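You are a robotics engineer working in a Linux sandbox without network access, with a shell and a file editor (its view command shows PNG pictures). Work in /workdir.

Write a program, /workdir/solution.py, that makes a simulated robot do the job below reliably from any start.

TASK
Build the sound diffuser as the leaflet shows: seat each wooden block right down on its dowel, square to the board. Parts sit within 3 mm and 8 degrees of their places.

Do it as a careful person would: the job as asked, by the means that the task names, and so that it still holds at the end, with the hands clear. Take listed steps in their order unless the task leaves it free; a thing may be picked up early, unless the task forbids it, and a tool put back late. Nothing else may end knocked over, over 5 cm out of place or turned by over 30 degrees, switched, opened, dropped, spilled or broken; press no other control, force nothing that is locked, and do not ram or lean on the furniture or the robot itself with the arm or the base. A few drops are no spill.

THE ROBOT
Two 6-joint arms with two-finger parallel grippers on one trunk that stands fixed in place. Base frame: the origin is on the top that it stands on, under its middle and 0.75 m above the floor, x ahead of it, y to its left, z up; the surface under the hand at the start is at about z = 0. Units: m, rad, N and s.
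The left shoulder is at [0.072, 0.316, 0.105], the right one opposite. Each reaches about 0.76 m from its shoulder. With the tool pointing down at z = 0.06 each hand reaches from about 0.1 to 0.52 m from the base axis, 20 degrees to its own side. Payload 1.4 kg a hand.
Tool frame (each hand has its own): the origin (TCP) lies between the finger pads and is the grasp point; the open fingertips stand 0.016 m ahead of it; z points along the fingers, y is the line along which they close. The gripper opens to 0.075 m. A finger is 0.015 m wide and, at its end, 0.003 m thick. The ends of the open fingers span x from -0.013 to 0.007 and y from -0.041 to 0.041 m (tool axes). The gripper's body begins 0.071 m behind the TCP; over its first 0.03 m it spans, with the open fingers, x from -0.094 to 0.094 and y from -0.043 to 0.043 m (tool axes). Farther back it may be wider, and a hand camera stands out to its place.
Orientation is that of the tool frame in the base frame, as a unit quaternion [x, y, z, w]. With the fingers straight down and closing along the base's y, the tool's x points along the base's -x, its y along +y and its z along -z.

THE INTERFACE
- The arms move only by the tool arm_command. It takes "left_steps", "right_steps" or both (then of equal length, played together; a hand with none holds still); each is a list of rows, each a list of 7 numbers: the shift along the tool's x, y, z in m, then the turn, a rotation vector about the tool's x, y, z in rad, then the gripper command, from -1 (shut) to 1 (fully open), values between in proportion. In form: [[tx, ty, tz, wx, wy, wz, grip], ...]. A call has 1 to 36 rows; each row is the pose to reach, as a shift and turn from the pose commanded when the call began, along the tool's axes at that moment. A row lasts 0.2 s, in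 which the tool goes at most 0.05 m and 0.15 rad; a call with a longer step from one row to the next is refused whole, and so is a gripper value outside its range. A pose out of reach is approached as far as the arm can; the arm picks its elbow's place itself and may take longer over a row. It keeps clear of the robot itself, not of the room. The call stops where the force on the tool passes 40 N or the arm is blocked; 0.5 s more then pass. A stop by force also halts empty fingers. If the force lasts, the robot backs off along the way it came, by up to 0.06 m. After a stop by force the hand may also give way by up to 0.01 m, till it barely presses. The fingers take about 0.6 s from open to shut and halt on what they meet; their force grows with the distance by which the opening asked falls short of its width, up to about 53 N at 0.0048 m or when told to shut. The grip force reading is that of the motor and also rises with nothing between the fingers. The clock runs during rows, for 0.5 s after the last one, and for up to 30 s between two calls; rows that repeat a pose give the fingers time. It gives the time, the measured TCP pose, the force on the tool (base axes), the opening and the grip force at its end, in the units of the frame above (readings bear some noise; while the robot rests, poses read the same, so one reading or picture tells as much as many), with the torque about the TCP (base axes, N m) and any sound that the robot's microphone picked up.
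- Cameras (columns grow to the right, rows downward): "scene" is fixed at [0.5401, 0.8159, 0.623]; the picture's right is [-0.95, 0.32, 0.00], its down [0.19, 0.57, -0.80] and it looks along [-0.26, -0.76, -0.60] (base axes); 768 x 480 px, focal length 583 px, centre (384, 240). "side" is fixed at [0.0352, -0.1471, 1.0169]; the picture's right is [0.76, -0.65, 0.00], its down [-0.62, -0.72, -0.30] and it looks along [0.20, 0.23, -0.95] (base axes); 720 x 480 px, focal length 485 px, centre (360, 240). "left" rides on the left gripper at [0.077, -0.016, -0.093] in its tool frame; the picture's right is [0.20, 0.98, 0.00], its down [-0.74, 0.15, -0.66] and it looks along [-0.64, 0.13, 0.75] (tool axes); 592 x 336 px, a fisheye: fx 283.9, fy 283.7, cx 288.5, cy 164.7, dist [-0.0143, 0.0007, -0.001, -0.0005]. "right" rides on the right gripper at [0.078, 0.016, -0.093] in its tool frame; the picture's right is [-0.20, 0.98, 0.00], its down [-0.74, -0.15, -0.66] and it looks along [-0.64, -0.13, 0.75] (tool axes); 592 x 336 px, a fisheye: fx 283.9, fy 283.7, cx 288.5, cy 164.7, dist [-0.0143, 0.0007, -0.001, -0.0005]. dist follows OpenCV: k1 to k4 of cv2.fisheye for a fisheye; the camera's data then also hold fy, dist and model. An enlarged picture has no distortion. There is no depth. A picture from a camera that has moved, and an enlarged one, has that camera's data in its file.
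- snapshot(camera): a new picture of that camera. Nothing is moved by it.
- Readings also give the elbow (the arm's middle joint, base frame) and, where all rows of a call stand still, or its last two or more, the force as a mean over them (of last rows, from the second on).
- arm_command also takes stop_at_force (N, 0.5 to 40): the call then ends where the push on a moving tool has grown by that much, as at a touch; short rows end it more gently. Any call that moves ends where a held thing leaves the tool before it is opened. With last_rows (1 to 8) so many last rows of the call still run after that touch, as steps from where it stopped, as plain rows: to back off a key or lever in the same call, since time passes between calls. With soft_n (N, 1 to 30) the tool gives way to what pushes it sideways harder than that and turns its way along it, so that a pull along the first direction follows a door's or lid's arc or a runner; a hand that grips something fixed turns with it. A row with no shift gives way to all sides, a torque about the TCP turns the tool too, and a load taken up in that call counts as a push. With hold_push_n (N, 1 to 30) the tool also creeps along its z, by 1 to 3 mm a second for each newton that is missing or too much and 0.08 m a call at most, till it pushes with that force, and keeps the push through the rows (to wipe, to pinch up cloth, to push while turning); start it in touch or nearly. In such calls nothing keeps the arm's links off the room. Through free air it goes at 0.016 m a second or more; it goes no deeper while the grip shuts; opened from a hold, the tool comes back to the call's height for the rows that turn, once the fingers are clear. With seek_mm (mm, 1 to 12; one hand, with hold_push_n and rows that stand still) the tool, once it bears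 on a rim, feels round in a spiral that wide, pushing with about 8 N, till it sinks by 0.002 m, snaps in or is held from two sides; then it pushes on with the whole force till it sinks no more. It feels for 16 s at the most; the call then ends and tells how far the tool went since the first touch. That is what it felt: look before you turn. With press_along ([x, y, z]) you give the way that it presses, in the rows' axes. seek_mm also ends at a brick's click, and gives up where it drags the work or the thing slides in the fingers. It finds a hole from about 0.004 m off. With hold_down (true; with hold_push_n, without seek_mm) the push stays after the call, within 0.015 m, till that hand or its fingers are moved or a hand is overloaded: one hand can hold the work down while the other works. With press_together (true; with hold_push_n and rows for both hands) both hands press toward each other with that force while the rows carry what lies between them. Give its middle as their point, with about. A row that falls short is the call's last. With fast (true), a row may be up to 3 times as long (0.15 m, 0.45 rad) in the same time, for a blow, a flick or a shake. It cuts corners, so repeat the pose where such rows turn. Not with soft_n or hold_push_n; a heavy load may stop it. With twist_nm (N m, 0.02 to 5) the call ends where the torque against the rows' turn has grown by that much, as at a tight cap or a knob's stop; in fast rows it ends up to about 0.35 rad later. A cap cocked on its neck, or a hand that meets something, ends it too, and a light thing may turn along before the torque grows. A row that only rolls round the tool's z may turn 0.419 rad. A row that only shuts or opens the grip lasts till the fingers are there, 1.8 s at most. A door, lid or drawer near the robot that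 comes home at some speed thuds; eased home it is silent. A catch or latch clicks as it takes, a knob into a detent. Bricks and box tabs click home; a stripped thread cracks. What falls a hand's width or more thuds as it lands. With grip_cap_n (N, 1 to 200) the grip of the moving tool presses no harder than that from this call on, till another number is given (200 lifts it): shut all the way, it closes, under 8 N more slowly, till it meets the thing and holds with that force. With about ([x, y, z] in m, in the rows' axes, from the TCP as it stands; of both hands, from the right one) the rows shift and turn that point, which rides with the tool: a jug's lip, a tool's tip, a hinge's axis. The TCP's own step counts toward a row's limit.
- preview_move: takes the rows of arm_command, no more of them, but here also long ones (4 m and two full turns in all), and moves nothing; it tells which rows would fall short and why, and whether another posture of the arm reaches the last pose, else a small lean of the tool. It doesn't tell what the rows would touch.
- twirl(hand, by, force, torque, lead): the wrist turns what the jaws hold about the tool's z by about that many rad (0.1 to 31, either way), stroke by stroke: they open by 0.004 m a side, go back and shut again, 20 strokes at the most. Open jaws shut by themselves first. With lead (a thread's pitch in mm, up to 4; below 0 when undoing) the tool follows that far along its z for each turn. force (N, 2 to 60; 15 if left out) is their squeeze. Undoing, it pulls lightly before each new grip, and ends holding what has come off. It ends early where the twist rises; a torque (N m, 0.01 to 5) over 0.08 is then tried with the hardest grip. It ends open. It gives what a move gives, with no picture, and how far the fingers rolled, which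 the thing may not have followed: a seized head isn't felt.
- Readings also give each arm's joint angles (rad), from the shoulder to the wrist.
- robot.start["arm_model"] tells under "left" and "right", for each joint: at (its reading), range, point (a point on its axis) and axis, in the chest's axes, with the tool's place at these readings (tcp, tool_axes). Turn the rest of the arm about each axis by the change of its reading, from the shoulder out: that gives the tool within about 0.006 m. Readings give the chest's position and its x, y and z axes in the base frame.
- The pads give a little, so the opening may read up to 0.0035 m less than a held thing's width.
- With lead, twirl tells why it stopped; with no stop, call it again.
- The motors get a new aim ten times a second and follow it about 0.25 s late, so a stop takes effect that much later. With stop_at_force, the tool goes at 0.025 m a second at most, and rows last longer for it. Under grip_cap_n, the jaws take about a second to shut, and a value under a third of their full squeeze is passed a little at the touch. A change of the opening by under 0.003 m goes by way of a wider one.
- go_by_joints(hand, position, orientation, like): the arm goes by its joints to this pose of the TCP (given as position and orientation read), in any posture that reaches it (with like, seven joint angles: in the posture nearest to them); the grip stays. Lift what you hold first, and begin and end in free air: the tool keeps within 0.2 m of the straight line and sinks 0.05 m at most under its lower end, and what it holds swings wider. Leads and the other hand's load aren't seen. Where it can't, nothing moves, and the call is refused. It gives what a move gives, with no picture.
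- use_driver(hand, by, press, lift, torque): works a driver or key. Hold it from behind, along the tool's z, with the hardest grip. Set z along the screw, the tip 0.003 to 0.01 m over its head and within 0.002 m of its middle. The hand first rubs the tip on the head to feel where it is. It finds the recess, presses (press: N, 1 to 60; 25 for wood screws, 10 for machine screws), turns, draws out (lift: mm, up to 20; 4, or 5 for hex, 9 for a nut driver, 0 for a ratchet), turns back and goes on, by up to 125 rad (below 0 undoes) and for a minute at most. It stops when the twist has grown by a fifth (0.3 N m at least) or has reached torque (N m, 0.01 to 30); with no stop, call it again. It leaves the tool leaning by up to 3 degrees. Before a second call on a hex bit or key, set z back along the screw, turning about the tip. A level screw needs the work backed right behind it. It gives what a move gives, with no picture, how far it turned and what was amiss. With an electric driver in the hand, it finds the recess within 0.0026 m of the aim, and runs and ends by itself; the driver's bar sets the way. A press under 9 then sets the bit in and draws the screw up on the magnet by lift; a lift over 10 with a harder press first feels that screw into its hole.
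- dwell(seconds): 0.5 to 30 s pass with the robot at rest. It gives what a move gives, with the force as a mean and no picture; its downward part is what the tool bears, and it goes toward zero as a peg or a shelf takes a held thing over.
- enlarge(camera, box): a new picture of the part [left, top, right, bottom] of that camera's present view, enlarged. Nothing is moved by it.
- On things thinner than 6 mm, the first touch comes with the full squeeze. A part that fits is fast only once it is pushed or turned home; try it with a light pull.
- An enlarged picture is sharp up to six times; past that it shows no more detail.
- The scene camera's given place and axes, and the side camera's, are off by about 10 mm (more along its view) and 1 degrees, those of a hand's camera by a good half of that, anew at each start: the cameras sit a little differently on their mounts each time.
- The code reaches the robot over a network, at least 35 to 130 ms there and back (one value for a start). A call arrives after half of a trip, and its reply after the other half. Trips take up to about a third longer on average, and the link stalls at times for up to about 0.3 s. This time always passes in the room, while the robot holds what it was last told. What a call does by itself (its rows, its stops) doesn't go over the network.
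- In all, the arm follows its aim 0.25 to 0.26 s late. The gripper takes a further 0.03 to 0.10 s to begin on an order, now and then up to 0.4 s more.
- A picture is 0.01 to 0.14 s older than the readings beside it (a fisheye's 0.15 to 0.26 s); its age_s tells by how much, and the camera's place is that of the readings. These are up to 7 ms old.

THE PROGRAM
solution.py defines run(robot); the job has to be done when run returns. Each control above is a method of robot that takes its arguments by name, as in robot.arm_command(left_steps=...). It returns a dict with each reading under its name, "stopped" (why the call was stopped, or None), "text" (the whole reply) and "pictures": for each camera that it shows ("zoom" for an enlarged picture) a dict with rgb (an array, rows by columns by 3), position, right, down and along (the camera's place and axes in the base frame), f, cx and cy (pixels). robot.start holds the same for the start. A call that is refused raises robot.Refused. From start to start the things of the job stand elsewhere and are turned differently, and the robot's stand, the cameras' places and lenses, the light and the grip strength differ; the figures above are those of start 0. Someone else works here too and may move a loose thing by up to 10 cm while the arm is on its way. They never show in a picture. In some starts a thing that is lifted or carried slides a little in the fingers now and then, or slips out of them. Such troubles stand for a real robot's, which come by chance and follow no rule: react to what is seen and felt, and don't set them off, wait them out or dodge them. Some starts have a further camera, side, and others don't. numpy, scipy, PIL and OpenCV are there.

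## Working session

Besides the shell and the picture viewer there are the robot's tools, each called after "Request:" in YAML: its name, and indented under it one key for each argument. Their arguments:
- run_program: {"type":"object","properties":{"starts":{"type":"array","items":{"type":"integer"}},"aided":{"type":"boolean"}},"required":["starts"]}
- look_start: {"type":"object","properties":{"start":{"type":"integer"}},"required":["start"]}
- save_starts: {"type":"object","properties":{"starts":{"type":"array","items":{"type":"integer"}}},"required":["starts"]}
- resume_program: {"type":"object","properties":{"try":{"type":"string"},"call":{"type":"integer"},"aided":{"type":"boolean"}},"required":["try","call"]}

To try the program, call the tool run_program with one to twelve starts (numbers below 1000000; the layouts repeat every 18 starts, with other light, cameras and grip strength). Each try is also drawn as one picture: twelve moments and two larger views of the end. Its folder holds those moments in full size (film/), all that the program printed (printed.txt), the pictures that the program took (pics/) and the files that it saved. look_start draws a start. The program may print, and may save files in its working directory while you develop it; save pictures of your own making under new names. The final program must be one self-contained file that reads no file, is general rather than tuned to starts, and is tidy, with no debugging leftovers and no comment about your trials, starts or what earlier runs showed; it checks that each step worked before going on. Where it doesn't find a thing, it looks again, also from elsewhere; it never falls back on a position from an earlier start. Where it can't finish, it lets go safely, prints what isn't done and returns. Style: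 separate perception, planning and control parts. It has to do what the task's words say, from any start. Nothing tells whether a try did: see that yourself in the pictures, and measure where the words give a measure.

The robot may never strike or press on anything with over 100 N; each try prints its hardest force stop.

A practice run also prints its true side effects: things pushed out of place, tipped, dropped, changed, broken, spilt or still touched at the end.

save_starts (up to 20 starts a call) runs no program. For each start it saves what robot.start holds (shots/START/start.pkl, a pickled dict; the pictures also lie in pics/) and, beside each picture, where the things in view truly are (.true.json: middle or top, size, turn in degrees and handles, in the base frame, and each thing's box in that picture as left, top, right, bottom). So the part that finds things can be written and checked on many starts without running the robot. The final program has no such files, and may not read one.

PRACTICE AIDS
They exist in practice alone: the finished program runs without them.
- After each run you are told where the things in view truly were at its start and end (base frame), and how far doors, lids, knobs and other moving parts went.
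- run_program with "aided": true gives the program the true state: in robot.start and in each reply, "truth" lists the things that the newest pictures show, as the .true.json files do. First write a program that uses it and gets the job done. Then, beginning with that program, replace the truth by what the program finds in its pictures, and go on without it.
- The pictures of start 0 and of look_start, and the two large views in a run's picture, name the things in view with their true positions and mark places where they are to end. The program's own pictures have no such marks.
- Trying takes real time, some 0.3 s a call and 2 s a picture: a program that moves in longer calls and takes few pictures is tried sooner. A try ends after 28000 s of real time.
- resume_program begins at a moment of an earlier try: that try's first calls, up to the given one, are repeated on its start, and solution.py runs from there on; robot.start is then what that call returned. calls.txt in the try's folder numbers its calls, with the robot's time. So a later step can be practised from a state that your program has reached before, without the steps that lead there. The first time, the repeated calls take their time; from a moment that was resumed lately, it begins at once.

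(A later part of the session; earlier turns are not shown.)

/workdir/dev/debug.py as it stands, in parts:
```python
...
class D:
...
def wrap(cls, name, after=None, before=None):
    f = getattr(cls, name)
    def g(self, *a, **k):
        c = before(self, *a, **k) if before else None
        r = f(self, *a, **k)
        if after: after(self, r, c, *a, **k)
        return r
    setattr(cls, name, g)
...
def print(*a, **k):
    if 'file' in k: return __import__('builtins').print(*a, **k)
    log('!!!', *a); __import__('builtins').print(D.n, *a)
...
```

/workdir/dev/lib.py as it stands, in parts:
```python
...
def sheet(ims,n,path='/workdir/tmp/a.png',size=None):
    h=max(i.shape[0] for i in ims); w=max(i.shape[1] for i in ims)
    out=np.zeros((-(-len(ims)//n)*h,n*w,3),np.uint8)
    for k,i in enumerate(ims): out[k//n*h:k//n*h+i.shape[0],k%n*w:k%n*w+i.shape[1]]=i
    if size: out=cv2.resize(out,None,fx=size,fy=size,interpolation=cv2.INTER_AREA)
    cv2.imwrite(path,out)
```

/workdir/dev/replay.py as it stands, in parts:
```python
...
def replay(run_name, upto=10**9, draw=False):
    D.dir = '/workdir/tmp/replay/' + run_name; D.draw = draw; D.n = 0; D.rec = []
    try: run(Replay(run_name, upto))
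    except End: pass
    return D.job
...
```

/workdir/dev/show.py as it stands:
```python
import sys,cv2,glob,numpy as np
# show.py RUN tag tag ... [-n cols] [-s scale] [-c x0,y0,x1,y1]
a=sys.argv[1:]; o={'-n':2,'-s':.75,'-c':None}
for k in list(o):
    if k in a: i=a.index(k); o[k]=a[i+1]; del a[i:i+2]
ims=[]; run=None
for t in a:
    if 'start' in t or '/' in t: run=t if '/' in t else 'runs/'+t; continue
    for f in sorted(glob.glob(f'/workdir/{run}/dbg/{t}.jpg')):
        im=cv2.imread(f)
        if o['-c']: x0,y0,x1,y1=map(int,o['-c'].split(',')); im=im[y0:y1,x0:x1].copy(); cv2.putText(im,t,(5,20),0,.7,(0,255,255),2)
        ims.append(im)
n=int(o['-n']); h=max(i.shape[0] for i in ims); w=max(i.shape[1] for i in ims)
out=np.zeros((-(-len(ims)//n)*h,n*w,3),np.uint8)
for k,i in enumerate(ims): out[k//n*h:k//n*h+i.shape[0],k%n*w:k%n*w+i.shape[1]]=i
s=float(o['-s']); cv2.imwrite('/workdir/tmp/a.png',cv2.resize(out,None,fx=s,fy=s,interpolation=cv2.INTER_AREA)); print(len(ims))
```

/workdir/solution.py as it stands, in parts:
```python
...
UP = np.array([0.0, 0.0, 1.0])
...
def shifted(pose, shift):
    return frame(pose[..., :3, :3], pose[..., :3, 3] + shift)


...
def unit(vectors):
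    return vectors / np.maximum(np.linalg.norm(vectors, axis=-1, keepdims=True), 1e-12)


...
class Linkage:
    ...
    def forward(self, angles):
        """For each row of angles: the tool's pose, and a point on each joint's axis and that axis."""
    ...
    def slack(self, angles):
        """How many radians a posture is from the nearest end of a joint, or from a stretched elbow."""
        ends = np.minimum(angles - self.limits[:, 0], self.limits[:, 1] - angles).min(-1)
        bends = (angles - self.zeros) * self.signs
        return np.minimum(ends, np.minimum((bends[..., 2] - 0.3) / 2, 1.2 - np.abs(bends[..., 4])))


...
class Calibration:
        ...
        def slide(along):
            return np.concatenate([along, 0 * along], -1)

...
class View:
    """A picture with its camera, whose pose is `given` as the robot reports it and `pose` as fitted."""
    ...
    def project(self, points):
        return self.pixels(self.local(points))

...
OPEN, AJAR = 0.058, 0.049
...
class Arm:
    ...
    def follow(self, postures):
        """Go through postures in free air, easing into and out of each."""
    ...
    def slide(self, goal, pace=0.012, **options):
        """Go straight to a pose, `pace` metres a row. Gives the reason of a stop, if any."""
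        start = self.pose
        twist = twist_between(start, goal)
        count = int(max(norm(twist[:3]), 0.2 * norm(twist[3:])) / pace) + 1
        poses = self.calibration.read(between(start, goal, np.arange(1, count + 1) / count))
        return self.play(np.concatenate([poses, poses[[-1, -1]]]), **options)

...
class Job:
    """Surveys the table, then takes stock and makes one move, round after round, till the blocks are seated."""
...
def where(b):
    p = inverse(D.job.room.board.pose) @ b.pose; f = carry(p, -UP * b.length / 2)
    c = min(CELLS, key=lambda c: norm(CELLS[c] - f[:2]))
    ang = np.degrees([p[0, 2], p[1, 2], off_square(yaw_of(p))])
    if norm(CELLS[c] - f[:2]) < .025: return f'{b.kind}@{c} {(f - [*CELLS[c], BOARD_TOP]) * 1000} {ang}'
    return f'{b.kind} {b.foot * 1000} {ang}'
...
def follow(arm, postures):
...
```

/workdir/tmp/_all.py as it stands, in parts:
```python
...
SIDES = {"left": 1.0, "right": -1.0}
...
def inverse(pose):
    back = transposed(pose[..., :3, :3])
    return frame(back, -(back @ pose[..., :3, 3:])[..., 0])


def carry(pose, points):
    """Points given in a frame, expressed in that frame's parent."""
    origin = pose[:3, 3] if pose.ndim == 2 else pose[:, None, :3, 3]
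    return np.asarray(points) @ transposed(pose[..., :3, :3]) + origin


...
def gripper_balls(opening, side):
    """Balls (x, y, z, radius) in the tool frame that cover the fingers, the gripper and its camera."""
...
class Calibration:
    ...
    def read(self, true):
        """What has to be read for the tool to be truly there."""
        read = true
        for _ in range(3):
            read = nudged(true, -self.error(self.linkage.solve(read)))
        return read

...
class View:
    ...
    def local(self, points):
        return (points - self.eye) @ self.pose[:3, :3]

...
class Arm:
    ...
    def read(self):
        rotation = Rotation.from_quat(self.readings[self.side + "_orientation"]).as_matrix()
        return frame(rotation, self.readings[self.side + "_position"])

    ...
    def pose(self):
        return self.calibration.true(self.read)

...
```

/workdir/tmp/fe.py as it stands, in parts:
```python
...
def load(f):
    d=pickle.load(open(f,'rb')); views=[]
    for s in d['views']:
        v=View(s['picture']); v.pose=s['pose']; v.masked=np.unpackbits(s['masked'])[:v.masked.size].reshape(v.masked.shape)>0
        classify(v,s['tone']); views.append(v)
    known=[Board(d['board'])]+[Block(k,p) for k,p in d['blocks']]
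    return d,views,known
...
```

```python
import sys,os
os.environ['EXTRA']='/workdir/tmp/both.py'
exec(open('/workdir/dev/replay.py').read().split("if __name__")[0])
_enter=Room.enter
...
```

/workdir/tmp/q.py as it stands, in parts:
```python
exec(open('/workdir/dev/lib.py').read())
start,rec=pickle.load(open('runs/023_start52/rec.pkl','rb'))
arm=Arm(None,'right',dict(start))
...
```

```bash
cd /workdir && sed -n 56,70p runs/023_start52/log.txt | cut -c1-250; sed -n 122,142p runs/023_start52/log.txt | cut -c1-200; cat > tmp/r52.py <<'E'
import os; os.environ['EXTRA']='/workdir/tmp/both.py'
import sys; sys.argv=['x']
__name__='m'
exec(open('/workdir/dev/replay.py').read())
def after_lower(job,r,c,arm,pose,pace):
    P=arm.pose; b=gripper_balls(arm.opening,SIDES[arm.side]); h=carry(P,b[:,:3])[:,2]-b[:,3]
    cs=np.array([[-.094,y,z] for y in(-.043,.043) for z in (-.071,-.101)])
    sys.stdout.write(f'{D.n} left {r*1000:.1f} tcp z {P[2,3]*1000:.1f} read {arm.read[2,3]*1000:.1f} row z {P[2,:3].round(3).tolist()} lowest {h.min()*1000:.1f} {(b[h.argmin()]*1000).tolist()} corners {carry(P,cs)[:,2]*1000}\n')
wrap(Job,'lower',after_lower)
replay('023_start52',345)
E
time python3 tmp/r52.py | tail -22
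```

```text
[155 340s] look l ok moved [-0.6 -1.3  0.1 -0.   0.4 -0.3]  lost:['short']
[160 354s] look l ok moved [ 0.3  0.9  1.2 -0.  -0.2  0.2]  lost:['short']
[165 367s] look l ok moved [-0.4 -0.9 -1.6  0.1  0.2 -0.1]  lost:['short']
[168 373s] find_strayed short 5 views 15s (array([252.1, 268.4,  15. ]), [-0.0, 0.0, 1.0], 'rests', True, [np.float64(0.3), np.float64(0.57), np.float64(0.58), np.float64(0.7), np.float64(0.23)], [0.74, 0.62, 0.46, 0.69, 0.0])
[168 373s] === TAKE left short [252.1 268.4   0. ] [-0.  0. -6.] tilt 0  to (3, 0) strain 1.4 heading -89
[171 393s] look l ok moved [-0.4  0.7 -0.2 -0.1 -0.   0.1]  
[173 395s] look l ok moved [ 0.3 -0.2  0.1 -0.   0.   0. ]  
[175 398s] look l ok moved [ 0.1 -0.3  0.4  0.   0.  -0.1]  
[176 399s] !!! the left hand did not get the short block
[178 402s] === TAKE left short [252.2 268.4  -0. ] [-0. -0. -6.] tilt 0  to (3, 0) strain 4.4 heading -89
[181 404s] look l ok moved [-0.  -0.2 -0.3 -0.  -0.  -0.1]  
[183 406s] look l ok moved [ 0.1  0.5 -0.1 -0.  -0.   0.1]  
[185 408s] look l ok moved [-0.1 -0.4  0.2  0.  -0.  -0.1]  
[186 410s] !!! the left hand did not get the short block
[188 413s] === TAKE left short [252.3 268.2  -0. ] [ 0.  0. -6.] tilt 30  to [240. 250.] strain 20.1 heading -135
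[290 588s] === TAKE right medium [ 382.2 -164.4   55. ] [  0.    0.  -28.2] tilt 142 FALLEN z [0.0, 0.0, -1.0] goal z [0.5, 0.87, 0.0] to [ 200. -350.] strain 4.3 heading -120
[294 607s] look r ok moved [-0.  -0.6 -0.1  0.1 -0.  -0.1]  
[296 609s] look r ok moved [-0.1  0.1  0.   0.   0.  -0. ]  
[298 612s] look r ok moved [ 0. -0. -0. -0.  0.  0.]  
[300 614s]    load True 64 0.88 change [ 0.1 -0.3  0.   0.  -0.  -0.1] vs plan [ 0.7 -0.3  0.3  0.6  0.1  0.7]
[300 614s] look r ok moved [-0.1  0.1 -0.   0.  -0.  -0. ] medium [ 382.  -164.5   55. ] [  0.1  -0.  -28.9] 
[303 621s]    truth medium wooden block [ 318. -377.  231.] yaw 77.0 tilt 179
[304 626s]    truth medium wooden block [ 241. -412.  107.] yaw 31.0 tilt 140
[305 630s]    truth medium wooden block [ 197. -349.   43.] yaw -30.0 tilt 91
[306 630s]    load True 64 1.00 change [ 0.  -0.2  0.1 -0.   0.  -0.1] vs plan [ 0.8 -0.5  0.4  0.5  0.1  0.6]
[306 630s] look r UNLOCATED moved [-0.1 -0.1  0.3  0.  -0.   0.2] medium [ 186.8 -374.2   44.3] [ 28.9  49.5 -30.3] 
[307 633s]    cmd r 6 [-15.5  -2.   11.9  -0.1   0.3   0.7] {'stop_at_force': 15} F [ 0.  -1.8  0.8] w 39.3 stopped in row 6 (right hand): the force on the tool changed by as much as was asked; the co
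[308 634s]    cmd r 8 [-8.8 -0.8  6.5  0.2 -0.1 -0.3] {'stop_at_force': 15} F [ 0.1 -1.6  0.1] w 39.3 stopped in row 4 (right hand): the force on the tool changed by as much as was asked; the commande
[309 635s]    cmd r 9 [-9.9 -0.9  7.1  0.2 -0.4 -0.5] {'stop_at_force': 15} F [-1.1 -0.2 -0.6] w 39.3 stopped in row 4 (right hand): the force on the tool changed by as much as was asked; the commande
[309 635s] !!! the medium block did not get down to the table
[311 637s]    load True 64 1.00 change [-0. -0.  0. -0. -0.  0.] vs plan [ 0.7 -0.5  0.4  0.5  0.1  0.6]
[311 637s] look r UNLOCATED moved [-0. -0.  0.  0. -0.  0.] medium [ 185.9 -374.    52.5] [ 29.2  49.3 -30.6] 
[313 640s]    truth medium wooden block [ 197. -270.   44.] yaw -1.0 tilt 90
[314 640s]    load True 64 1.00 change [ 0.   0.   0.1  0.   0.  -0.1] vs plan [ 0.8 -0.4  0.5  0.6  0.1  0.6]
[314 640s] look r UNLOCATED moved [-0. -0.  0.  0. -0.  0.] medium [ 200.3 -297.5   45.2] [ 0.4 57.3 -0.4] 
[316 644s]    cmd r 8 [-8.8 -0.4  6.3  0.  -0.3 -0.2] {'stop_at_force': 15} F [-0.8  0.1  1.5] w 39.3 stopped in row 5 (right hand): the force on the tool changed by as much as was asked; the commande
251 left 3.0 tcp z 69.1 read 67.7 row z [-0.316, 0.008, -0.949] lowest 52.1 [4.378571428571429, -21.67142857142857, 14.0, 2.121428571428571] corners [165.8 194.2 166.5 194.9]
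273 injected drop
307 left 4.0 tcp z 42.7 read 45.1 row z [0.794, 0.013, -0.608] lowest 16.1 [-78.0, -40.0, -87.0, 17.0] corners [10.6 28.9 11.8 30. ]
308 left 12.3 tcp z 43.9 read 46.3 row z [0.797, 0.009, -0.604] lowest 17.0 [-78.0, -40.0, -87.0, 17.0] corners [11.5 29.7 12.3 30.5]
309 left 11.5 tcp z 43.0 read 45.4 row z [0.797, 0.003, -0.604] lowest 16.3 [-78.0, -40.0, -87.0, 17.0] corners [10.9 29.1 11.2 29.3]
309 the medium block did not get down to the table
315 left 4.0 tcp z 42.6 read 44.7 row z [0.795, 0.011, -0.606] lowest 15.9 [-78.0, -40.0, -87.0, 17.0] corners [10.4 28.6 11.4 29.5]
316 left 12.7 tcp z 44.3 read 46.3 row z [0.8, -0.004, -0.6] lowest 16.9 [-78.0, 40.0, -87.0, 17.0] corners [11.9 29.9 11.5 29.5]
317 left 12.2 tcp z 43.8 read 45.8 row z [0.799, 0.003, -0.602] lowest 16.7 [-78.0, -40.0, -87.0, 17.0] corners [11.3 29.3 11.5 29.5]
317 the medium block did not get down to the table
323 left 2.3 tcp z 41.0 read 45.7 row z [0.794, 0.004, -0.608] lowest 14.8 [-78.0, -40.0, -87.0, 17.0] corners [ 9.3 27.6  9.6 27.9]
324 left 11.5 tcp z 43.0 read 47.7 row z [0.798, 0.002, -0.602] lowest 16.1 [-78.0, -40.0, -87.0, 17.0] corners [10.7 28.7 10.8 28.9]
325 left 10.4 tcp z 42.0 read 46.7 row z [0.798, 0.007, -0.603] lowest 15.0 [-78.0, -40.0, -87.0, 17.0] corners [ 9.6 27.7 10.2 28.3]
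325 the medium block did not get down to the table
331 left 1.8 tcp z 40.5 read 46.9 row z [0.793, 0.007, -0.61] lowest 14.4 [-78.0, -40.0, -87.0, 17.0] corners [ 8.9 27.2  9.6 27.8]
332 left 11.0 tcp z 42.3 read 48.7 row z [0.803, -0.002, -0.595] lowest 14.4 [-78.0, 40.0, -87.0, 17.0] corners [ 9.2 27.   9.  26.8]
333 left 11.1 tcp z 42.6 read 49.1 row z [0.798, 0.013, -0.603] lowest 15.4 [-78.0, -40.0, -87.0, 17.0] corners [ 9.9 28.  11.  29.1]
333 the medium block did not get down to the table
339 left 3.1 tcp z 41.8 read 44.3 row z [0.797, 0.005, -0.605] lowest 15.0 [-78.0, -40.0, -87.0, 17.0] corners [ 9.6 27.7 10.  28.2]
340 left 12.4 tcp z 43.6 read 46.1 row z [0.807, -0.007, -0.591] lowest 14.9 [-78.0, 40.0, -87.0, 17.0] corners [10.1 27.8  9.5 27.2]
341 left 14.5 tcp z 45.3 read 47.7 row z [0.816, -0.004, -0.578] lowest 14.8 [-78.0, 40.0, -87.0, 17.0] corners [ 9.8 27.1  9.4 26.8]
341 the medium block did not get down to the table
real	1m32.351s
user	1m32.163s
sys	0m0.385s
```

```bash
cd /workdir && python3 - <<'E'
import pickle,numpy as np
np.set_printoptions(precision=4,suppress=True,linewidth=200)
st,rec=pickle.load(open('runs/023_start52/rec.pkl','rb'))
for i in range(170,189):
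    n,k,r=rec[i]
    print(i+1,n,np.array(r.get('left_position',[0])),r.get('left_grip_width'),r.get('left_grip_force'),r.get('left_force'),(r['stopped'] or '')[:80], k.get('left_steps',[[0]])[-1][-1])
for t in rec[174][2]['truth']:
    if 'wooden' in t['name']: print(t['name'],t['centre'],t.get('yaw'))
E
python3 dev/show.py 023_start52 173 175 -n 2 2>&1 | tail -2
```

```text
171 snapshot [0] None None None  0
172 arm_command [0.2542 0.2675 0.0577] 0.0581 0.0 [-0.9, 0.4, 1.0]  0.5466666666666669
173 snapshot [0] None None None  0
174 arm_command [0.2548 0.2678 0.0301] 0.0581 0.0 [0.8, -0.3, 2.6]  0.5466666666666669
175 snapshot [0] None None None  0
176 arm_command [0.2545 0.268  0.0302] 0.0476 54.6 [0.9, 0.4, -0.3]  -1.0
177 arm_command [0.2545 0.268  0.0302] 0.0491 0.0 [0.8, -0.2, 0.1]  0.30666666666666687
178 arm_command [0.2555 0.2671 0.0638] 0.0491 0.1 [0.0, 0.4, -1.0]  0.30666666666666687
179 preview_move [0] None None None  0.5466666666666669
180 arm_command [0.2542 0.2687 0.0799] 0.0581 0.0 [0.6, 0.0, -1.3]  0.5466666666666669
181 snapshot [0] None None None  0
182 arm_command [0.2537 0.2686 0.0596] 0.0581 0.1 [0.1, 0.3, 0.3]  0.5466666666666669
183 snapshot [0] None None None  0
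184 arm_command [0.2542 0.2691 0.0308] 0.0581 0.0 [-0.2, -0.8, 1.1]  0.5466666666666669
185 snapshot [0] None None None  0
186 arm_command [0.2541 0.269  0.0308] 0.0476 55.7 [0.7, -0.3, 0.9]  -1.0
187 arm_command [0.2538 0.2694 0.0304] 0.0494 0.2 [-1.3, -0.6, 0.3]  0.30666666666666687
188 arm_command [0.256  0.2705 0.0642] 0.0494 0.0 [-0.7, -0.6, -1.6]  0.30666666666666687
189 preview_move [0] None None None  0.5466666666666669
short wooden block [0.349, 0.059, 0.033] -90.0
short wooden block [0.391, 0.101, 0.033] 0.0
short wooden block [0.256, 0.267, 0.015] -96.0
medium wooden block [0.358, -0.102, 0.028] -110.0
medium wooden block [0.317, 0.382, 0.028] 149.0
medium wooden block [0.434, -0.165, 0.028] 170.0
long wooden block [0.168, 0.012, 0.04] 102.0
long wooden block [0.404, 0.261, 0.04] -111.0
long wooden block [0.259, -0.122, 0.04] -100.0
long wooden block [0.32, 0.26, 0.04] -62.0
longest wooden block [0.482, 0.256, 0.053] 53.0
longest wooden block [0.467, 0.329, 0.053] -66.0
longest wooden block [0.428, -0.075, 0.053] -100.0
2
```

```bash
cd /workdir && cat dev/show.py; cat dev/lib.py; sed -n 1,110p parts/20_edges.py
```

```text
import sys,cv2,glob,numpy as np
# show.py RUN tag tag ... [-n cols] [-s scale] [-c x0,y0,x1,y1]
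a=sys.argv[1:]; o={'-n':2,'-s':.75,'-c':None}
for k in list(o):
    if k in a: i=a.index(k); o[k]=a[i+1]; del a[i:i+2]
ims=[]; run=None
for t in a:
    if 'start' in t or '/' in t: run=t if '/' in t else 'runs/'+t; continue
    for f in sorted(glob.glob(f'/workdir/{run}/dbg/{t}.jpg')):
        im=cv2.imread(f)
        if o['-c']: x0,y0,x1,y1=map(int,o['-c'].split(',')); im=im[y0:y1,x0:x1].copy(); cv2.putText(im,t,(5,20),0,.7,(0,255,255),2)
        ims.append(im)
n=int(o['-n']); h=max(i.shape[0] for i in ims); w=max(i.shape[1] for i in ims)
out=np.zeros((-(-len(ims)//n)*h,n*w,3),np.uint8)
for k,i in enumerate(ims): out[k//n*h:k//n*h+i.shape[0],k%n*w:k%n*w+i.shape[1]]=i
s=float(o['-s']); cv2.imwrite('/workdir/tmp/a.png',cv2.resize(out,None,fx=s,fy=s,interpolation=cv2.INTER_AREA)); print(len(ims))
import glob,sys,pickle,json,os,time
_src=''.join(open(f).read() for f in sorted(glob.glob('/workdir/parts/*.py')))
open('/workdir/tmp/_all.py','w').write(_src)
exec(compile(_src,'/workdir/tmp/_all.py','exec'))
np.set_printoptions(precision=3,suppress=True,linewidth=200)
YB=[.18,-.02,-.02,.08,.08,.08,.08,.18,.13,.13,.08,.08,.08,.03,.08,-.12,.08,-.02]
def truth_of(n):
    i=n%18; seen={}
    for c in ['side','scene','left','right']:
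        for t in json.load(open(f'/workdir/shots/{i}/pics/000_{c}.true.json'))['things']:
            if 'wooden' in t['name']: seen[tuple(t['centre'])]=t
    bl=[Block(t['name'].split()[0],upright([*t['centre'][:2],t['size'][2]/2],np.radians(t['yaw']))) for t in seen.values()]
    return Board(upright([.32 if i==13 else .37,YB[i],0])),bl
def draw(view,edges,k=1,gamma=.7):
    im=(255*(view.rgb[...,::-1]/255)**gamma).astype(np.uint8)
    im=cv2.resize(im,None,fx=k,fy=k,interpolation=cv2.INTER_CUBIC)
    for e in (edges if isinstance(edges,list) else [edges]):
        if not len(e.owner): continue
        px=e.seen()[1]
        ok=np.ones(len(px),bool)
        if hasattr(e,'found'):
            _,g,w=e.misses(1.3); ok=(abs(g)<1.3)&(w>0)
        for p,o in zip(px,ok): cv2.circle(im,tuple(np.rint(((p+.5)*k-.5)*8).astype(int).tolist()),8,(0,255,0) if o else (255,0,255),-1,cv2.LINE_AA,3)
    return im
def sheet(ims,n,path='/workdir/tmp/a.png',size=None):
    h=max(i.shape[0] for i in ims); w=max(i.shape[1] for i in ims)
    out=np.zeros((-(-len(ims)//n)*h,n*w,3),np.uint8)
    for k,i in enumerate(ims): out[k//n*h:k//n*h+i.shape[0],k%n*w:k%n*w+i.shape[1]]=i
    if size: out=cv2.resize(out,None,fx=size,fy=size,interpolation=cv2.INTER_AREA)
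    cv2.imwrite(path,out)


# ======================================================================================
# Perception: pictures, shapes, and fitting the one to the other
# ======================================================================================


class View:
    """A picture with its camera, whose pose is `given` as the robot reports it and `pose` as fitted."""

    FISHEYE_RIM = 1.05  # radians from the axis; farther out the picture is black

    def __init__(self, picture):
        self.picture = picture
        self.rgb = np.asarray(picture["rgb"])
        self.smooth = cv2.GaussianBlur(np.float32(self.rgb), (0, 0), 0.6)
        self.size = np.array(self.rgb.shape[1::-1])
        self.f = picture["f"]
        self.focal = np.array([self.f, picture.get("fy", self.f)])
        self.centre = np.array([picture["cx"], picture["cy"]]) - 0.5
        self.fisheye = np.r_[picture["dist"][::-1], 1] if picture.get("model") == "fisheye" else None
        self.given = frame_of([picture[axis] for axis in ("right", "down", "along")], picture["position"])
        self.pose = self.given.copy()
        self.masked = np.zeros(self.rgb.shape[:2], bool)
        if self.fisheye is not None:
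            rows, columns = np.indices(self.masked.shape)
            self.masked = np.hypot(columns - self.centre[0], rows - self.centre[1]) > self.FISHEYE_RIM * self.f
        self.colours = None

    @property
    def eye(self):
        return self.pose[:3, 3]

    def local(self, points):
        return (points - self.eye) @ self.pose[:3, :3]

    def pixels(self, local):
        depth = local[..., 2:]
        scale = 1 / np.maximum(depth, 0.005)
        if self.fisheye is not None:
            radius = np.maximum(np.linalg.norm(local[..., :2], axis=-1, keepdims=True), 1e-9)
            angle = np.minimum(np.arctan2(radius, depth), 1.5)
            scale = angle * np.polyval(self.fisheye, angle ** 2) / radius
        return np.where(depth > 0.005, self.focal * local[..., :2] * scale + self.centre, -1e4)

    def project(self, points):
        return self.pixels(self.local(points))

    def shows(self, pixels, border=3):
        inside = ((pixels >= border) & (pixels <= self.size - 1 - border)).all(-1)
        at = np.clip(np.rint(pixels), 0, self.size - 1).astype(int)
        return inside & ~self.masked[at[..., 1], at[..., 0]]

    def cover(self, solids, grow):
        """A picture of what the hulls of these sets of points (camera frame) cover, and `grow` pixels round them."""
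        shares = np.linspace(0, 1, 5)[:, None, None, None]
        image = np.zeros(self.masked.shape, np.uint8)
        for corners in solids:
            points = (shares * corners + (1 - shares) * corners[:, None]).reshape(-1, 3)
            points = points[points[:, 2] > 0.006]
            if len(points):
                hull = cv2.convexHull(np.rint(self.pixels(points)).astype(np.int32))
                cv2.fillConvexPoly(image, hull, 1)
                cv2.polylines(image, [hull], True, 1, max(1, int(2 * grow)))
        return image

    def mask(self, solids, grow):
        self.masked |= self.cover(solids, grow) > 0

    def mask_balls(self, balls, grow):
        """Leave out what these balls (x, y, z, radius) cover when grown by so many metres."""
        ways = np.vstack([unit(box_corners(np.ones(3))), np.eye(3), -np.eye(3)])
        self.mask(self.local(balls[:, :3])[:, None] + (balls[:, 3, None, None] + grow) * ways, 0)


def sample(image, pixels):
    """Values of an image between its pixels, for an array of places of any shape."""
    flat = pixels.reshape(-1, 2).astype(np.float32)
    grid = np.zeros((len(flat) // 1024 + 1, 1024, 2), np.float32)
    grid.reshape(-1, 2)[:len(flat)] = flat
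    layers = image.reshape(*image.shape[:2], -1)
    values = [cv2.remap(np.ascontiguousarray(layers[..., k:k + 4]), grid, None, cv2.INTER_LINEAR,
                        borderMode=cv2.BORDER_REPLICATE).reshape(grid.shape[0] * 1024, -1)
              for k in range(0, layers.shape[2], 4)]
    return np.hstack(values)[:len(flat)].reshape(pixels.shape[:-1] + image.shape[2:])


def box_outline(half, eye, pixel, bevel=BEVEL):
    """Points on the edges of a box that face the eye, the edges' directions, and the way outward
    (zero where both faces show). `pixel` is the angle between two points."""
    points, tangents, outward = [], [], []
    axes = np.eye(3)
    for along, s, t in itertools.product(range(3), (-1, 1), (-1, 1)):
        a, b = (along + 1) % 3, (along + 2) % 3
        heights = np.array([s * eye[a] - half[a], t * eye[b] - half[b]])
        facing = (heights > 0).sum()
        if facing == 0 or facing == 2 and heights.min() < 0.05 * heights.max():  # too near the outline to tell
            continue
        middle = s * (half[a] - bevel) * axes[a] + t * (half[b] - bevel) * axes[b]
        ends = unit(middle + np.outer((-1, 1), half[along] * axes[along]) - eye)
        count = int(np.clip(norm(ends[0] - ends[1]) / pixel, 2, 28))
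        way = unit(s * axes[a] + t * axes[b])
        if facing == 1:
            side = unit(np.cross(axes[along], eye - middle))
            way = side * np.sign(side @ way)
        elif way[2] > 0.5:
            middle = middle - bevel * UP  # a bevel is lit like the top beside it
        steps = ((np.arange(count) + 0.5) / count * 2 - 1) * (half[along] - 0.0015)
        points.append(middle + bevel * way + np.outer(steps, axes[along]))
        tangents.append(np.tile(axes[along], (count, 1)))
```

```bash
cd /workdir && cat > tmp/side.py <<'E'

def run(robot):
    job = Job(robot); arm = job.arms[0]
    eye = np.array(robot.start['pictures']['scene']['position']); out = []
    arm.asked_opening = OPEN
    arm.slide(shifted(arm.pose, UP * .12), pace=.02)
    rng = np.random.default_rng(0)
    A = rng.uniform(*(arm.linkage.limits + [.15, -.15]).T, (200000, 6))
    T = np.concatenate([arm.linkage.forward(a)[0] for a in np.array_split(A, 20)])
    p = T[:, :3, 3]; ray = unit(p - eye)
    ok = (p[:, 0] > .25) & (p[:, 0] < .42) & (p[:, 1] > .35) & (p[:, 1] < .55) & (p[:, 2] > .24) & (p[:, 2] < .36) & (arm.linkage.slack(A) > .1) & (T[:, 2, 2] < .1)
    for axis, sign in ((1, 1), (1, -1), (0, 1), (0, -1)):
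        score = np.where(ok, sign * (T[:, :3, axis] * ray).sum(1), -2); k = score.argmax()
        print(axis, sign, score[k], A[k])
        try: arm.follow(np.array([arm.angles, A[k]]))
        except Setback as s: print(s)
        v = View(robot.start['pictures']['scene']); c = v.project(carry(arm.read, np.array([[-.02, 0, -.07]])))[0]
        box = np.r_[c - [192, 120], c + [192, 120]]; box = box - np.tile(np.maximum(box[2:] - v.size, 0) + np.minimum(box[:2], 0), 2)
        r = robot.enlarge(camera='scene', box=box.astype(int).tolist())
        out.append((arm.read, arm.opening, r['pictures']['zoom']))
    import pickle; pickle.dump(out, open('side.pkl', 'wb'))
E
cat parts/*.py tmp/side.py > solution.py
```

```text
(no output)
```

Request:
run_program:
  starts: [0]
  aided: true

```text
start 0: the program ran to its end; ended at 36 s after 12 calls; force stops 0; side effects: none; picture: runs/024_start0/film.png
truly, at the start (base frame, m): short wooden block middle [0.13, -0.08, 0.015], turned 28.0 degrees; short wooden block middle [0.15, 0.382, 0.015], turned -58.0 degrees; short wooden block middle [0.231, 0.303, 0.015], turned -74.0 degrees; medium wooden block middle [0.285, 0.007, 0.028], turned -66.0 degrees; medium wooden block middle [0.231, 0.416, 0.028], turned -122.0 degrees; medium wooden block middle [0.338, -0.084, 0.028], turned -79.0 degrees; long wooden block middle [0.158, 0.217, 0.04], turned -13.0 degrees; long wooden block middle [0.45, 0.333, 0.04], turned -109.0 degrees; long wooden block middle [0.272, -0.085, 0.04], turned -51.0 degrees; long wooden block middle [0.356, 0.326, 0.04], turned -102.0 degrees; longest wooden block middle [0.524, 0.417, 0.053], turned -109.0 degrees; longest wooden block middle [0.456, 0.438,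 0.053], turned -109.0 degrees; longest wooden block middle [0.401, 0.017, 0.053], turned -98.0 degrees; head grille middle [0.41, -0.285, 0.035], turned -90.0 degrees; body sleeve middle [0.45, -0.195, 0.032], turned -90.0 degrees; transformer can middle [0.28, -0.285, 0.015], turned -90.0 degrees
truly, at the end (base frame, m): short wooden block middle [0.13, -0.08, 0.015], turned 28.0 degrees; short wooden block middle [0.15, 0.382, 0.015], turned -58.0 degrees; short wooden block middle [0.231, 0.303, 0.015], turned -74.0 degrees; medium wooden block middle [0.285, 0.007, 0.028], turned -66.0 degrees; medium wooden block middle [0.231, 0.416, 0.028], turned -122.0 degrees; medium wooden block middle [0.338, -0.084, 0.028], turned -79.0 degrees; long wooden block middle [0.158, 0.217, 0.04], turned -13.0 degrees; long wooden block middle [0.45, 0.333, 0.04], turned -109.0 degrees; long wooden block middle [0.272, -0.085, 0.04], turned -51.0 degrees; long wooden block middle [0.356, 0.326, 0.04], turned -102.0 degrees; longest wooden block middle [0.524, 0.417, 0.053], turned -109.0 degrees; longest wooden block middle [0.456, 0.438, 0.053], turned -109.0 degrees; longest wooden block middle [0.401, 0.017, 0.053], turned -98.0 degrees; head grille middle [0.41, -0.285, 0.035], turned -90.0 degrees; body sleeve middle [0.45, -0.195, 0.032], turned -90.0 degrees; transformer can middle [0.28, -0.285, 0.015], turned -90.0 degrees
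1 1 0.9998660834401698 [-1.05225484 -0.24785517  1.52614166  1.33657502  0.84992509  1.50996923]
1 -1 0.9985459749612312 [-0.56013667 -0.50797081  2.06968658  0.01461666  0.66453037 -0.48589208]
0 1 0.9994647380105943 [-1.15876585  0.00231367  1.47257981  1.17280817  0.72775791 -0.41002203]
0 -1 0.909094821829769 [-0.06294733 -0.74450418  2.27958503  0.2366405   1.58477264 -1.84850663]
```

```bash
cd /workdir && cat > tmp/side2.py <<'E'
import sys; sys.path.insert(0,'/workdir/dev')
from lib import *
out=pickle.load(open('/workdir/runs/024_start0/side.pkl','rb'))
ims=[]
offs=[(0,0)]*4
for (read,op,pic),o in zip(out,offs):
    v=View(pic); im=(255*(v.rgb[...,::-1]/255)**.45).astype(np.uint8); ims.append(im)
sheet(ims,2)
E
python3 tmp/side2.py
```

```text
(no output)
```

View /workdir/tmp/a.png

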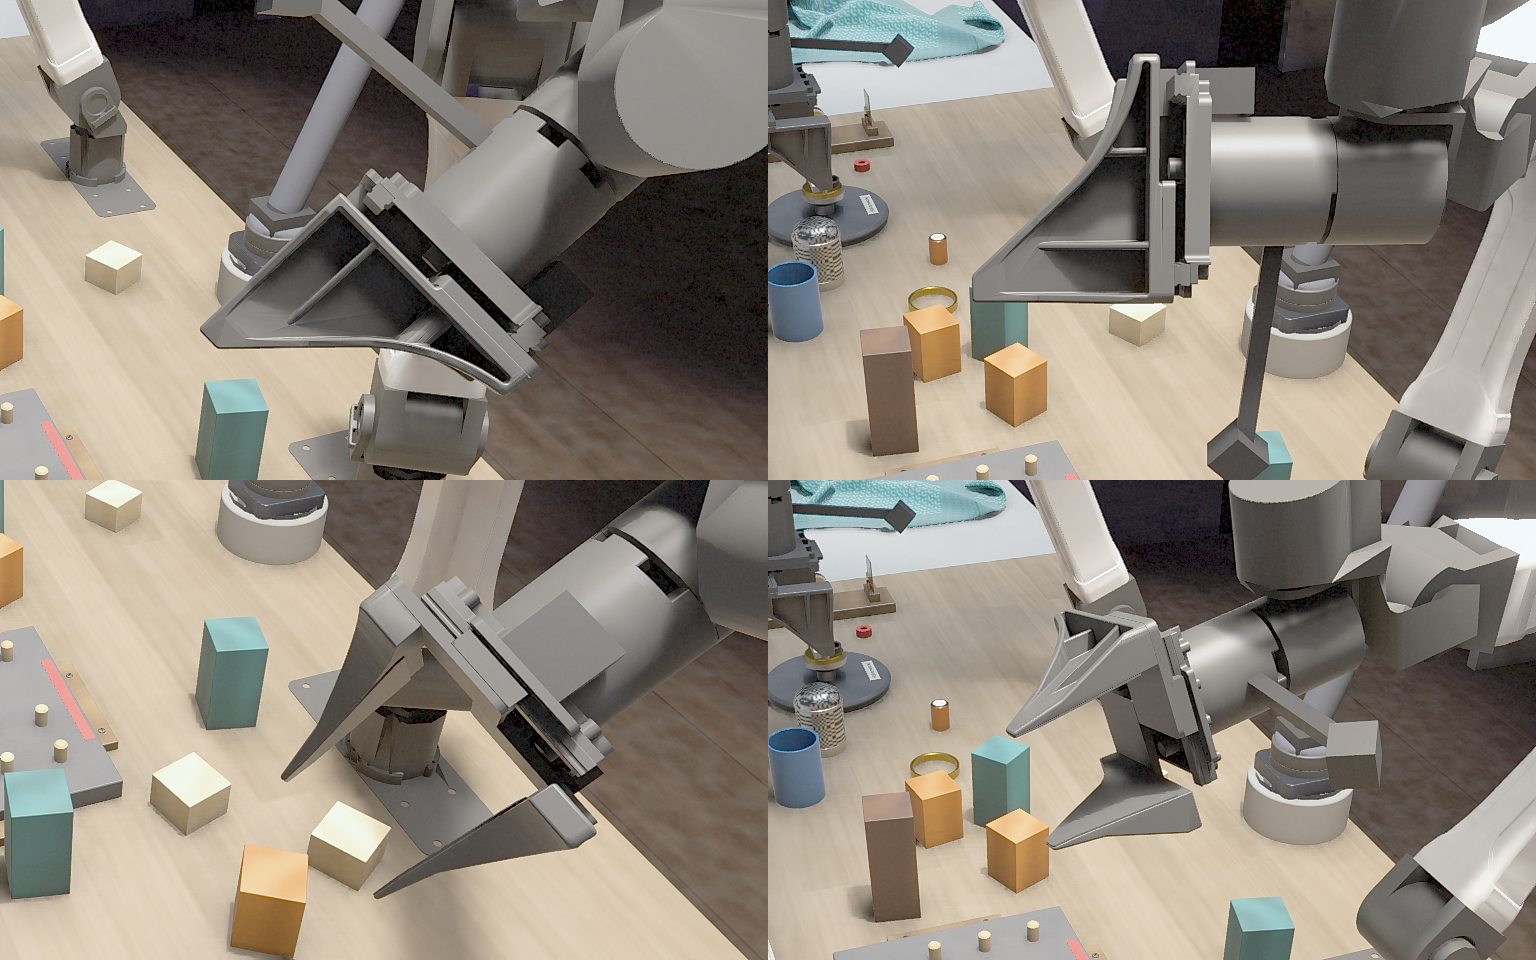

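```bash
cd /workdir && cat > tmp/side2.py <<'E'
import sys; sys.path.insert(0,'/workdir/dev')
from lib import *
from scipy.optimize import least_squares
out=pickle.load(open('/workdir/runs/024_start0/side.pkl','rb'))
read,op,pic=out[1]; v=View(pic); print(op, carry(inverse(read),v.eye))
def back(v,pose,px,y):
    ray=v.pose[:3,:3]@np.r_[(np.array(px)-v.centre)/v.f,1]; e=carry(inverse(pose),v.eye); r=ray@pose[:3,:3]
    return e+r*(y-e[1])/r[1]
P=dict(tip_in=((975-768,277),.031),tip_out=((976-768,299),.031),base_out=((1173-768,302),.06),corner_front=((1134-768,56),.05),corner_back=((1158-768,56),.05),c1=((1125-768,90),.05),c2=((1110-768,135),.045),c3=((1085-768,170),.04),c4=((1050-768,205),.036),body_top=((1190-768,62),.04),body_back=((1210-768,290),.04),box=((1254-768,68),.0),cyl_top=((1330-768,120),0),cyl_bot=((1330-768,243),0),cam=((1208-768,453),.0),cam2=((1268-768,450),0))
o=back(v,read,*P['tip_out'])-[.0057,0,.016]
for k,(px,y) in P.items(): print(k,((back(v,read,px,y)-o)*1000)[[0,2]].round(1))
ims=[]
tips=[(203,330),(976-768,299),None,None]
for i,(read,op,pic) in enumerate(out):
    v=View(pic); im=(255*(v.rgb[...,::-1]/255)**.45).astype(np.uint8).copy()
    s=np.sign(carry(inverse(read),v.eye)[1])
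    if i<2: off=np.array(tips[i])-v.project(carry(read,np.array([[.0057,s*.031,.016]])))[0]
    elif i==2: off=np.array([285,778-480])+np.array([378,896-480])-v.project(carry(read,np.array([[0,.03,.016],[0,-.03,.016]]))).sum(0); off/=2
    else: off=np.array([1010-768,735-480])+np.array([1052-768,847-480])-v.project(carry(read,np.array([[0,.03,.016],[0,-.03,.016]]))).sum(0); off/=2
    for b in gripper_balls(op,1.0):
        w=carry(read,b[None,:3]); p=v.project(w)[0]+off; r=v.f*b[3]/v.local(w)[0,2]
        cv2.circle(im,tuple(map(int,p)),int(r),(0,0,255),1,cv2.LINE_AA)
    ims.append(im)
sheet(ims,2)
E
python3 tmp/side2.py
```

```text
0.058 [-0.028  0.531 -0.018]
tip_in [-3.6 16.4]
tip_out [ 5.7 16. ]
base_out [  4.6 -64.8]
corner_front [-91.9 -47.9]
corner_back [-91.9 -57.4]
c1 [-78.8 -44.6]
c2 [-61.7 -39.2]
c3 [-48.  -29.5]
c4 [-33.9 -15.2]
body_top [-91.  -71.4]
body_back [  0.8 -82.4]
box [ -93.8 -104.4]
cyl_top [ -71.8 -138.7]
cyl_bot [ -18.3 -141.3]
cam [ 78.1 -89.8]
cam2 [  76.5 -117.5]
```

View /workdir/tmp/a.png

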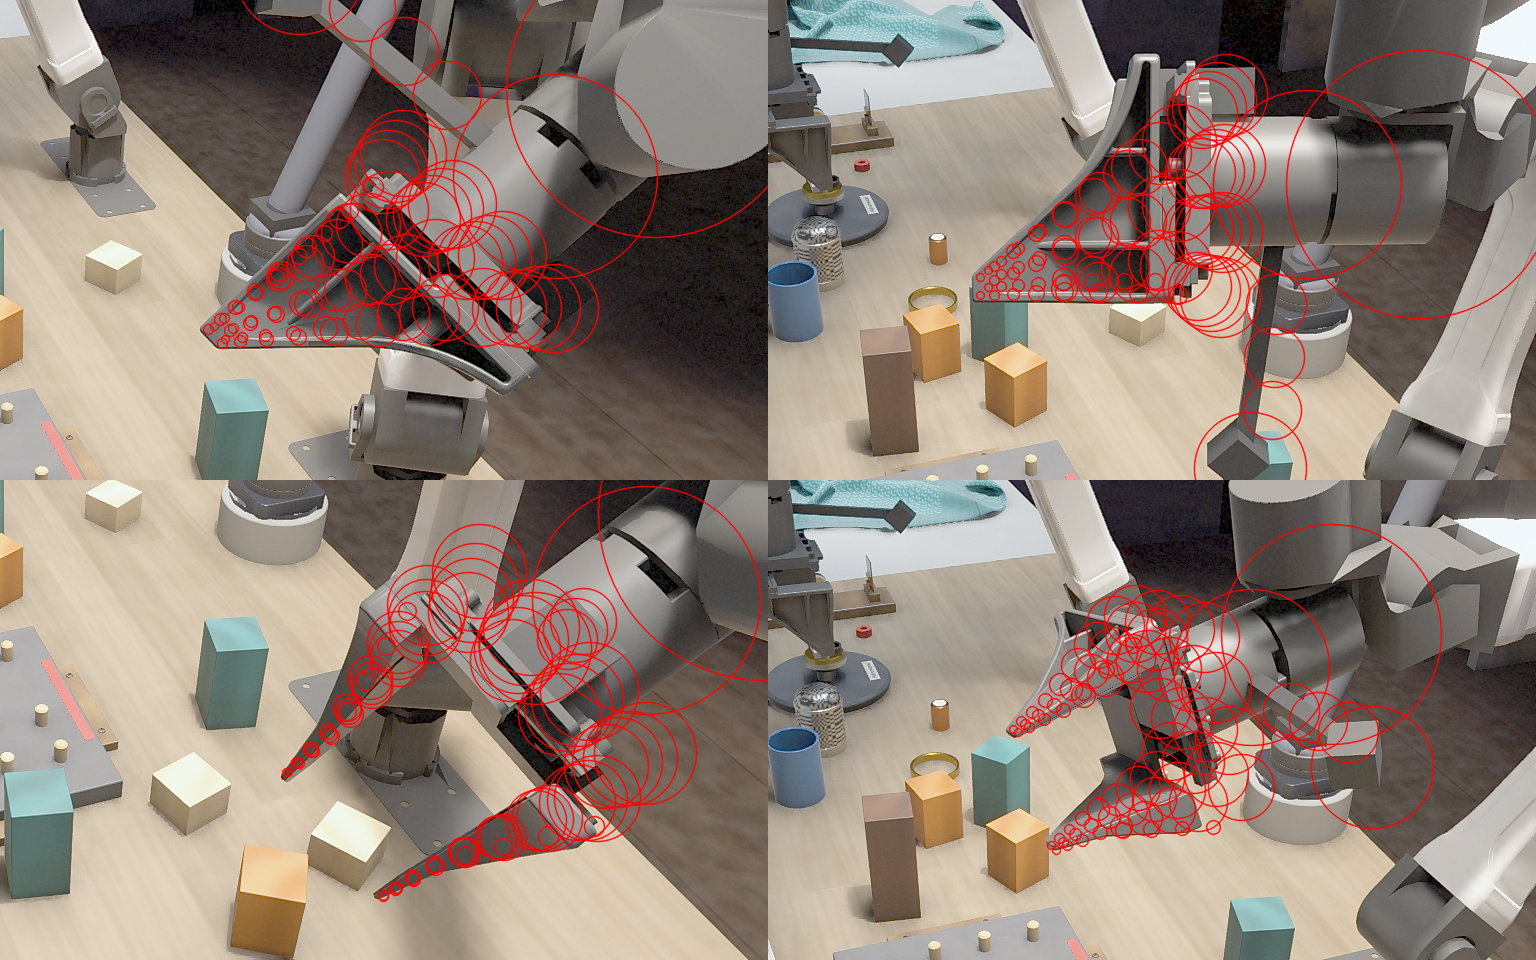

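```bash
cd /workdir && sed -n 110,215p parts/20_edges.py; grep -n "^\[.*END" runs/023_start38/log.txt | cut -c1-120; cat tmp/sub.py
```

```text
        tangents.append(np.tile(axes[along], (count, 1)))
        outward.append(np.tile(way * (facing == 1), (count, 1)))
    if not points:
        return np.zeros((3, 0, 3))
    return np.stack([np.vstack(points), np.vstack(tangents), np.vstack(outward)])


class Block:
    """A wooden block. Its frame lies in its middle, with z away from the hole."""

    surround = 0.022  # the table this near is taken to be bare

    def __init__(self, kind, pose):
        self.kind, self.pose = kind, pose
        self.length = LENGTHS[kind]
        self.half = np.array([WIDTH, WIDTH, self.length]) / 2
        self.doubt = doubt([0.004, 0.004, 1e-5], [1e-3, 1e-3, 5])
        self.cell, self.lost = None, False
        self.proven = True  # not so from when it has strayed till a hand has gripped it again
        self.searches = 0  # how often it was searched for in that time
        self.way_up = np.inf  # the weight of the evidence that the hole is at the foot

    @property
    def boxes(self):
        return [(self.pose, self.half)]

    @property
    def skin(self):
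        return carry(self.pose, box_skin(self.half))

    def outline(self, eye, pixel):
        return box_outline(self.half, eye, pixel)

    def hides(self, eye, points, grow=0.0):
        return behind_box(self.pose, self.half + grow, eye, points)

    @property
    def top(self):
        return carry(self.pose, UP * self.length / 2)

    @property
    def foot(self):
        return carry(self.pose, -UP * self.length / 2)

    @property
    def at_rest(self):
        """The nearest pose with a face flat on the table."""
        axis = np.abs(self.pose[2, :3]).argmax()
        normal = self.pose[:3, axis] * np.sign(self.pose[2, axis])
        righted = turn(unit(np.cross(normal, UP)) * np.arccos(min(normal[2], 1))) @ self.pose[:3, :3]
        return frame(righted, [*self.pose[:2, 3], self.half[axis]])

    @property
    def rests(self):
        twist = twist_between(self.pose, self.at_rest)
        return abs(twist[2]) < 0.004 and norm(twist[3:]) < 0.08

    @property
    def stands(self):
        return self.rests and self.pose[2, 2] > 0.9

    def loosen(self, shift, angle):
        """Allow for its being so many metres and degrees from its pose: along the table if it rests on it."""
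        self.doubt = doubt(shift, angle)
        if self.rests:
            self.pose, self.doubt = self.at_rest, doubt([shift, shift, 1e-5], [1e-3, 1e-3, angle])


class Board:
    """The back board. Its frame lies on the table under its middle, with x away from the red strip."""

    surround = 0.03

    def __init__(self, pose):
        self.pose = pose
        self.half = np.array([BOARD_SIDE, BOARD_SIDE, BOARD_TOP]) / 2

    @property
    def boxes(self):
        """The slab, the cleats that hold it at the middle of each side, and the dowels."""
        slab, dowel = self.half * [1, 1, 2], np.array([DOWEL_RADIUS, DOWEL_RADIUS, DOWEL_TOP])
        cleats = [np.array([0.116, 0.052, 0.011]), np.array([0.052, 0.116, 0.011])]
        return ([(self.pose, half) for half in (slab, *cleats)]
                + [(self.pose @ upright([*xy, 0]), dowel) for xy in CELLS.values()])

    def outline(self, eye, pixel):
        lift = UP * BOARD_TOP / 2
        slab = box_outline(self.half, eye - lift, 1.5 * pixel)
        slab[0] += lift
        parts = [slab[:, slab[0, :, 2] > 0.6 * BOARD_TOP]]
        x0, x1, y0, y1 = STRIP
        parts += [np.array([[[x, y, BOARD_TOP]], [[0, 1, 0]], [[out, 0, 0]]])
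                  for x, out in ((x0, -1), (x1, 1)) for y in np.linspace(y0 + 0.004, y1 - 0.004, 9)]
        parts += [np.array([[[x, y, BOARD_TOP]], [[1, 0, 0]], [[0, out, 0]]])
                  for y, out in ((y0, -1), (y1, 1)) for x in np.linspace(x0 + 0.003, x1 - 0.003, 3)]
        parts += [self.dowel_outline(place, eye) for place in CELLS.values()]
        edges = np.concatenate(parts, axis=1)
        hidden = np.zeros(edges.shape[1], bool)
        for place in CELLS.values():
            other = np.linalg.norm(edges[0, :, :2] - place, axis=1) > 2 * DOWEL_RADIUS
            half = np.array([DOWEL_RADIUS, DOWEL_RADIUS, DOWEL_TOP / 2]) + 0.0005
            hidden |= other & behind_box(upright([*place, DOWEL_TOP / 2]), half, eye, edges[0])
        return edges[:, ~hidden]

    @staticmethod
    def dowel_outline(place, eye):
175:[397 805s] END long [469.8  95.    0. ] [ 0.  -0.  -6.8] 
176:[397 805s] END long [ 322.8 -306.6    0. ] [ -0.    0.  -34.1] 
177:[397 805s] END long [ 168.3 -112.3    0. ] [-0.   0.  22.6] 
178:[397 805s] END longest [530.2 190.2  -0. ] [-0.  -0.  20.1] 
179:[397 805s] END longest [ 457.4 -243.5    0. ] [0.  0.  3.2] 
180:[397 805s] END longest [423.1 243.9   0. ] [ 0.  -0.  32.7] 
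181:[397 805s] END short@(1, 1) [ 0.1 -0.2  0.1] [-0.3 -0.   0.2] 
182:[397 805s] END short@(2, 2) [-0.1  0.2  0.3] [-0.2  0.1  0.1] 
183:[397 805s] END short@(3, 0) [0.2 0.2 0.3] [-0.3  0.2  0. ] 
184:[397 805s] END medium@(0, 1) [ 0.  -0.4  0.1] [ 0.1  0.2 -0.1] 
185:[397 805s] END medium@(3, 3) [ 0.1 -0.5  0. ] [-0.1  0.2 -0.1] 
186:[397 805s] END long [ 403.4 -291.4    0. ] [-0.  -0.   3.2] 
187:[397 805s] END medium [427.2 129.4  20. ] [-14.7  55.4  14.9] 
def sub(path, old, new, count=1):
    path='/workdir/parts/'+path.replace('.py','')+'.py' if '/' not in path else path
    s=open(path).read()
    assert s.count(old)>=1, (path, old)
    if count==1: assert s.count(old)==1, (path, old, s.count(old))
    open(path,'w').write(s.replace(old,new))
```

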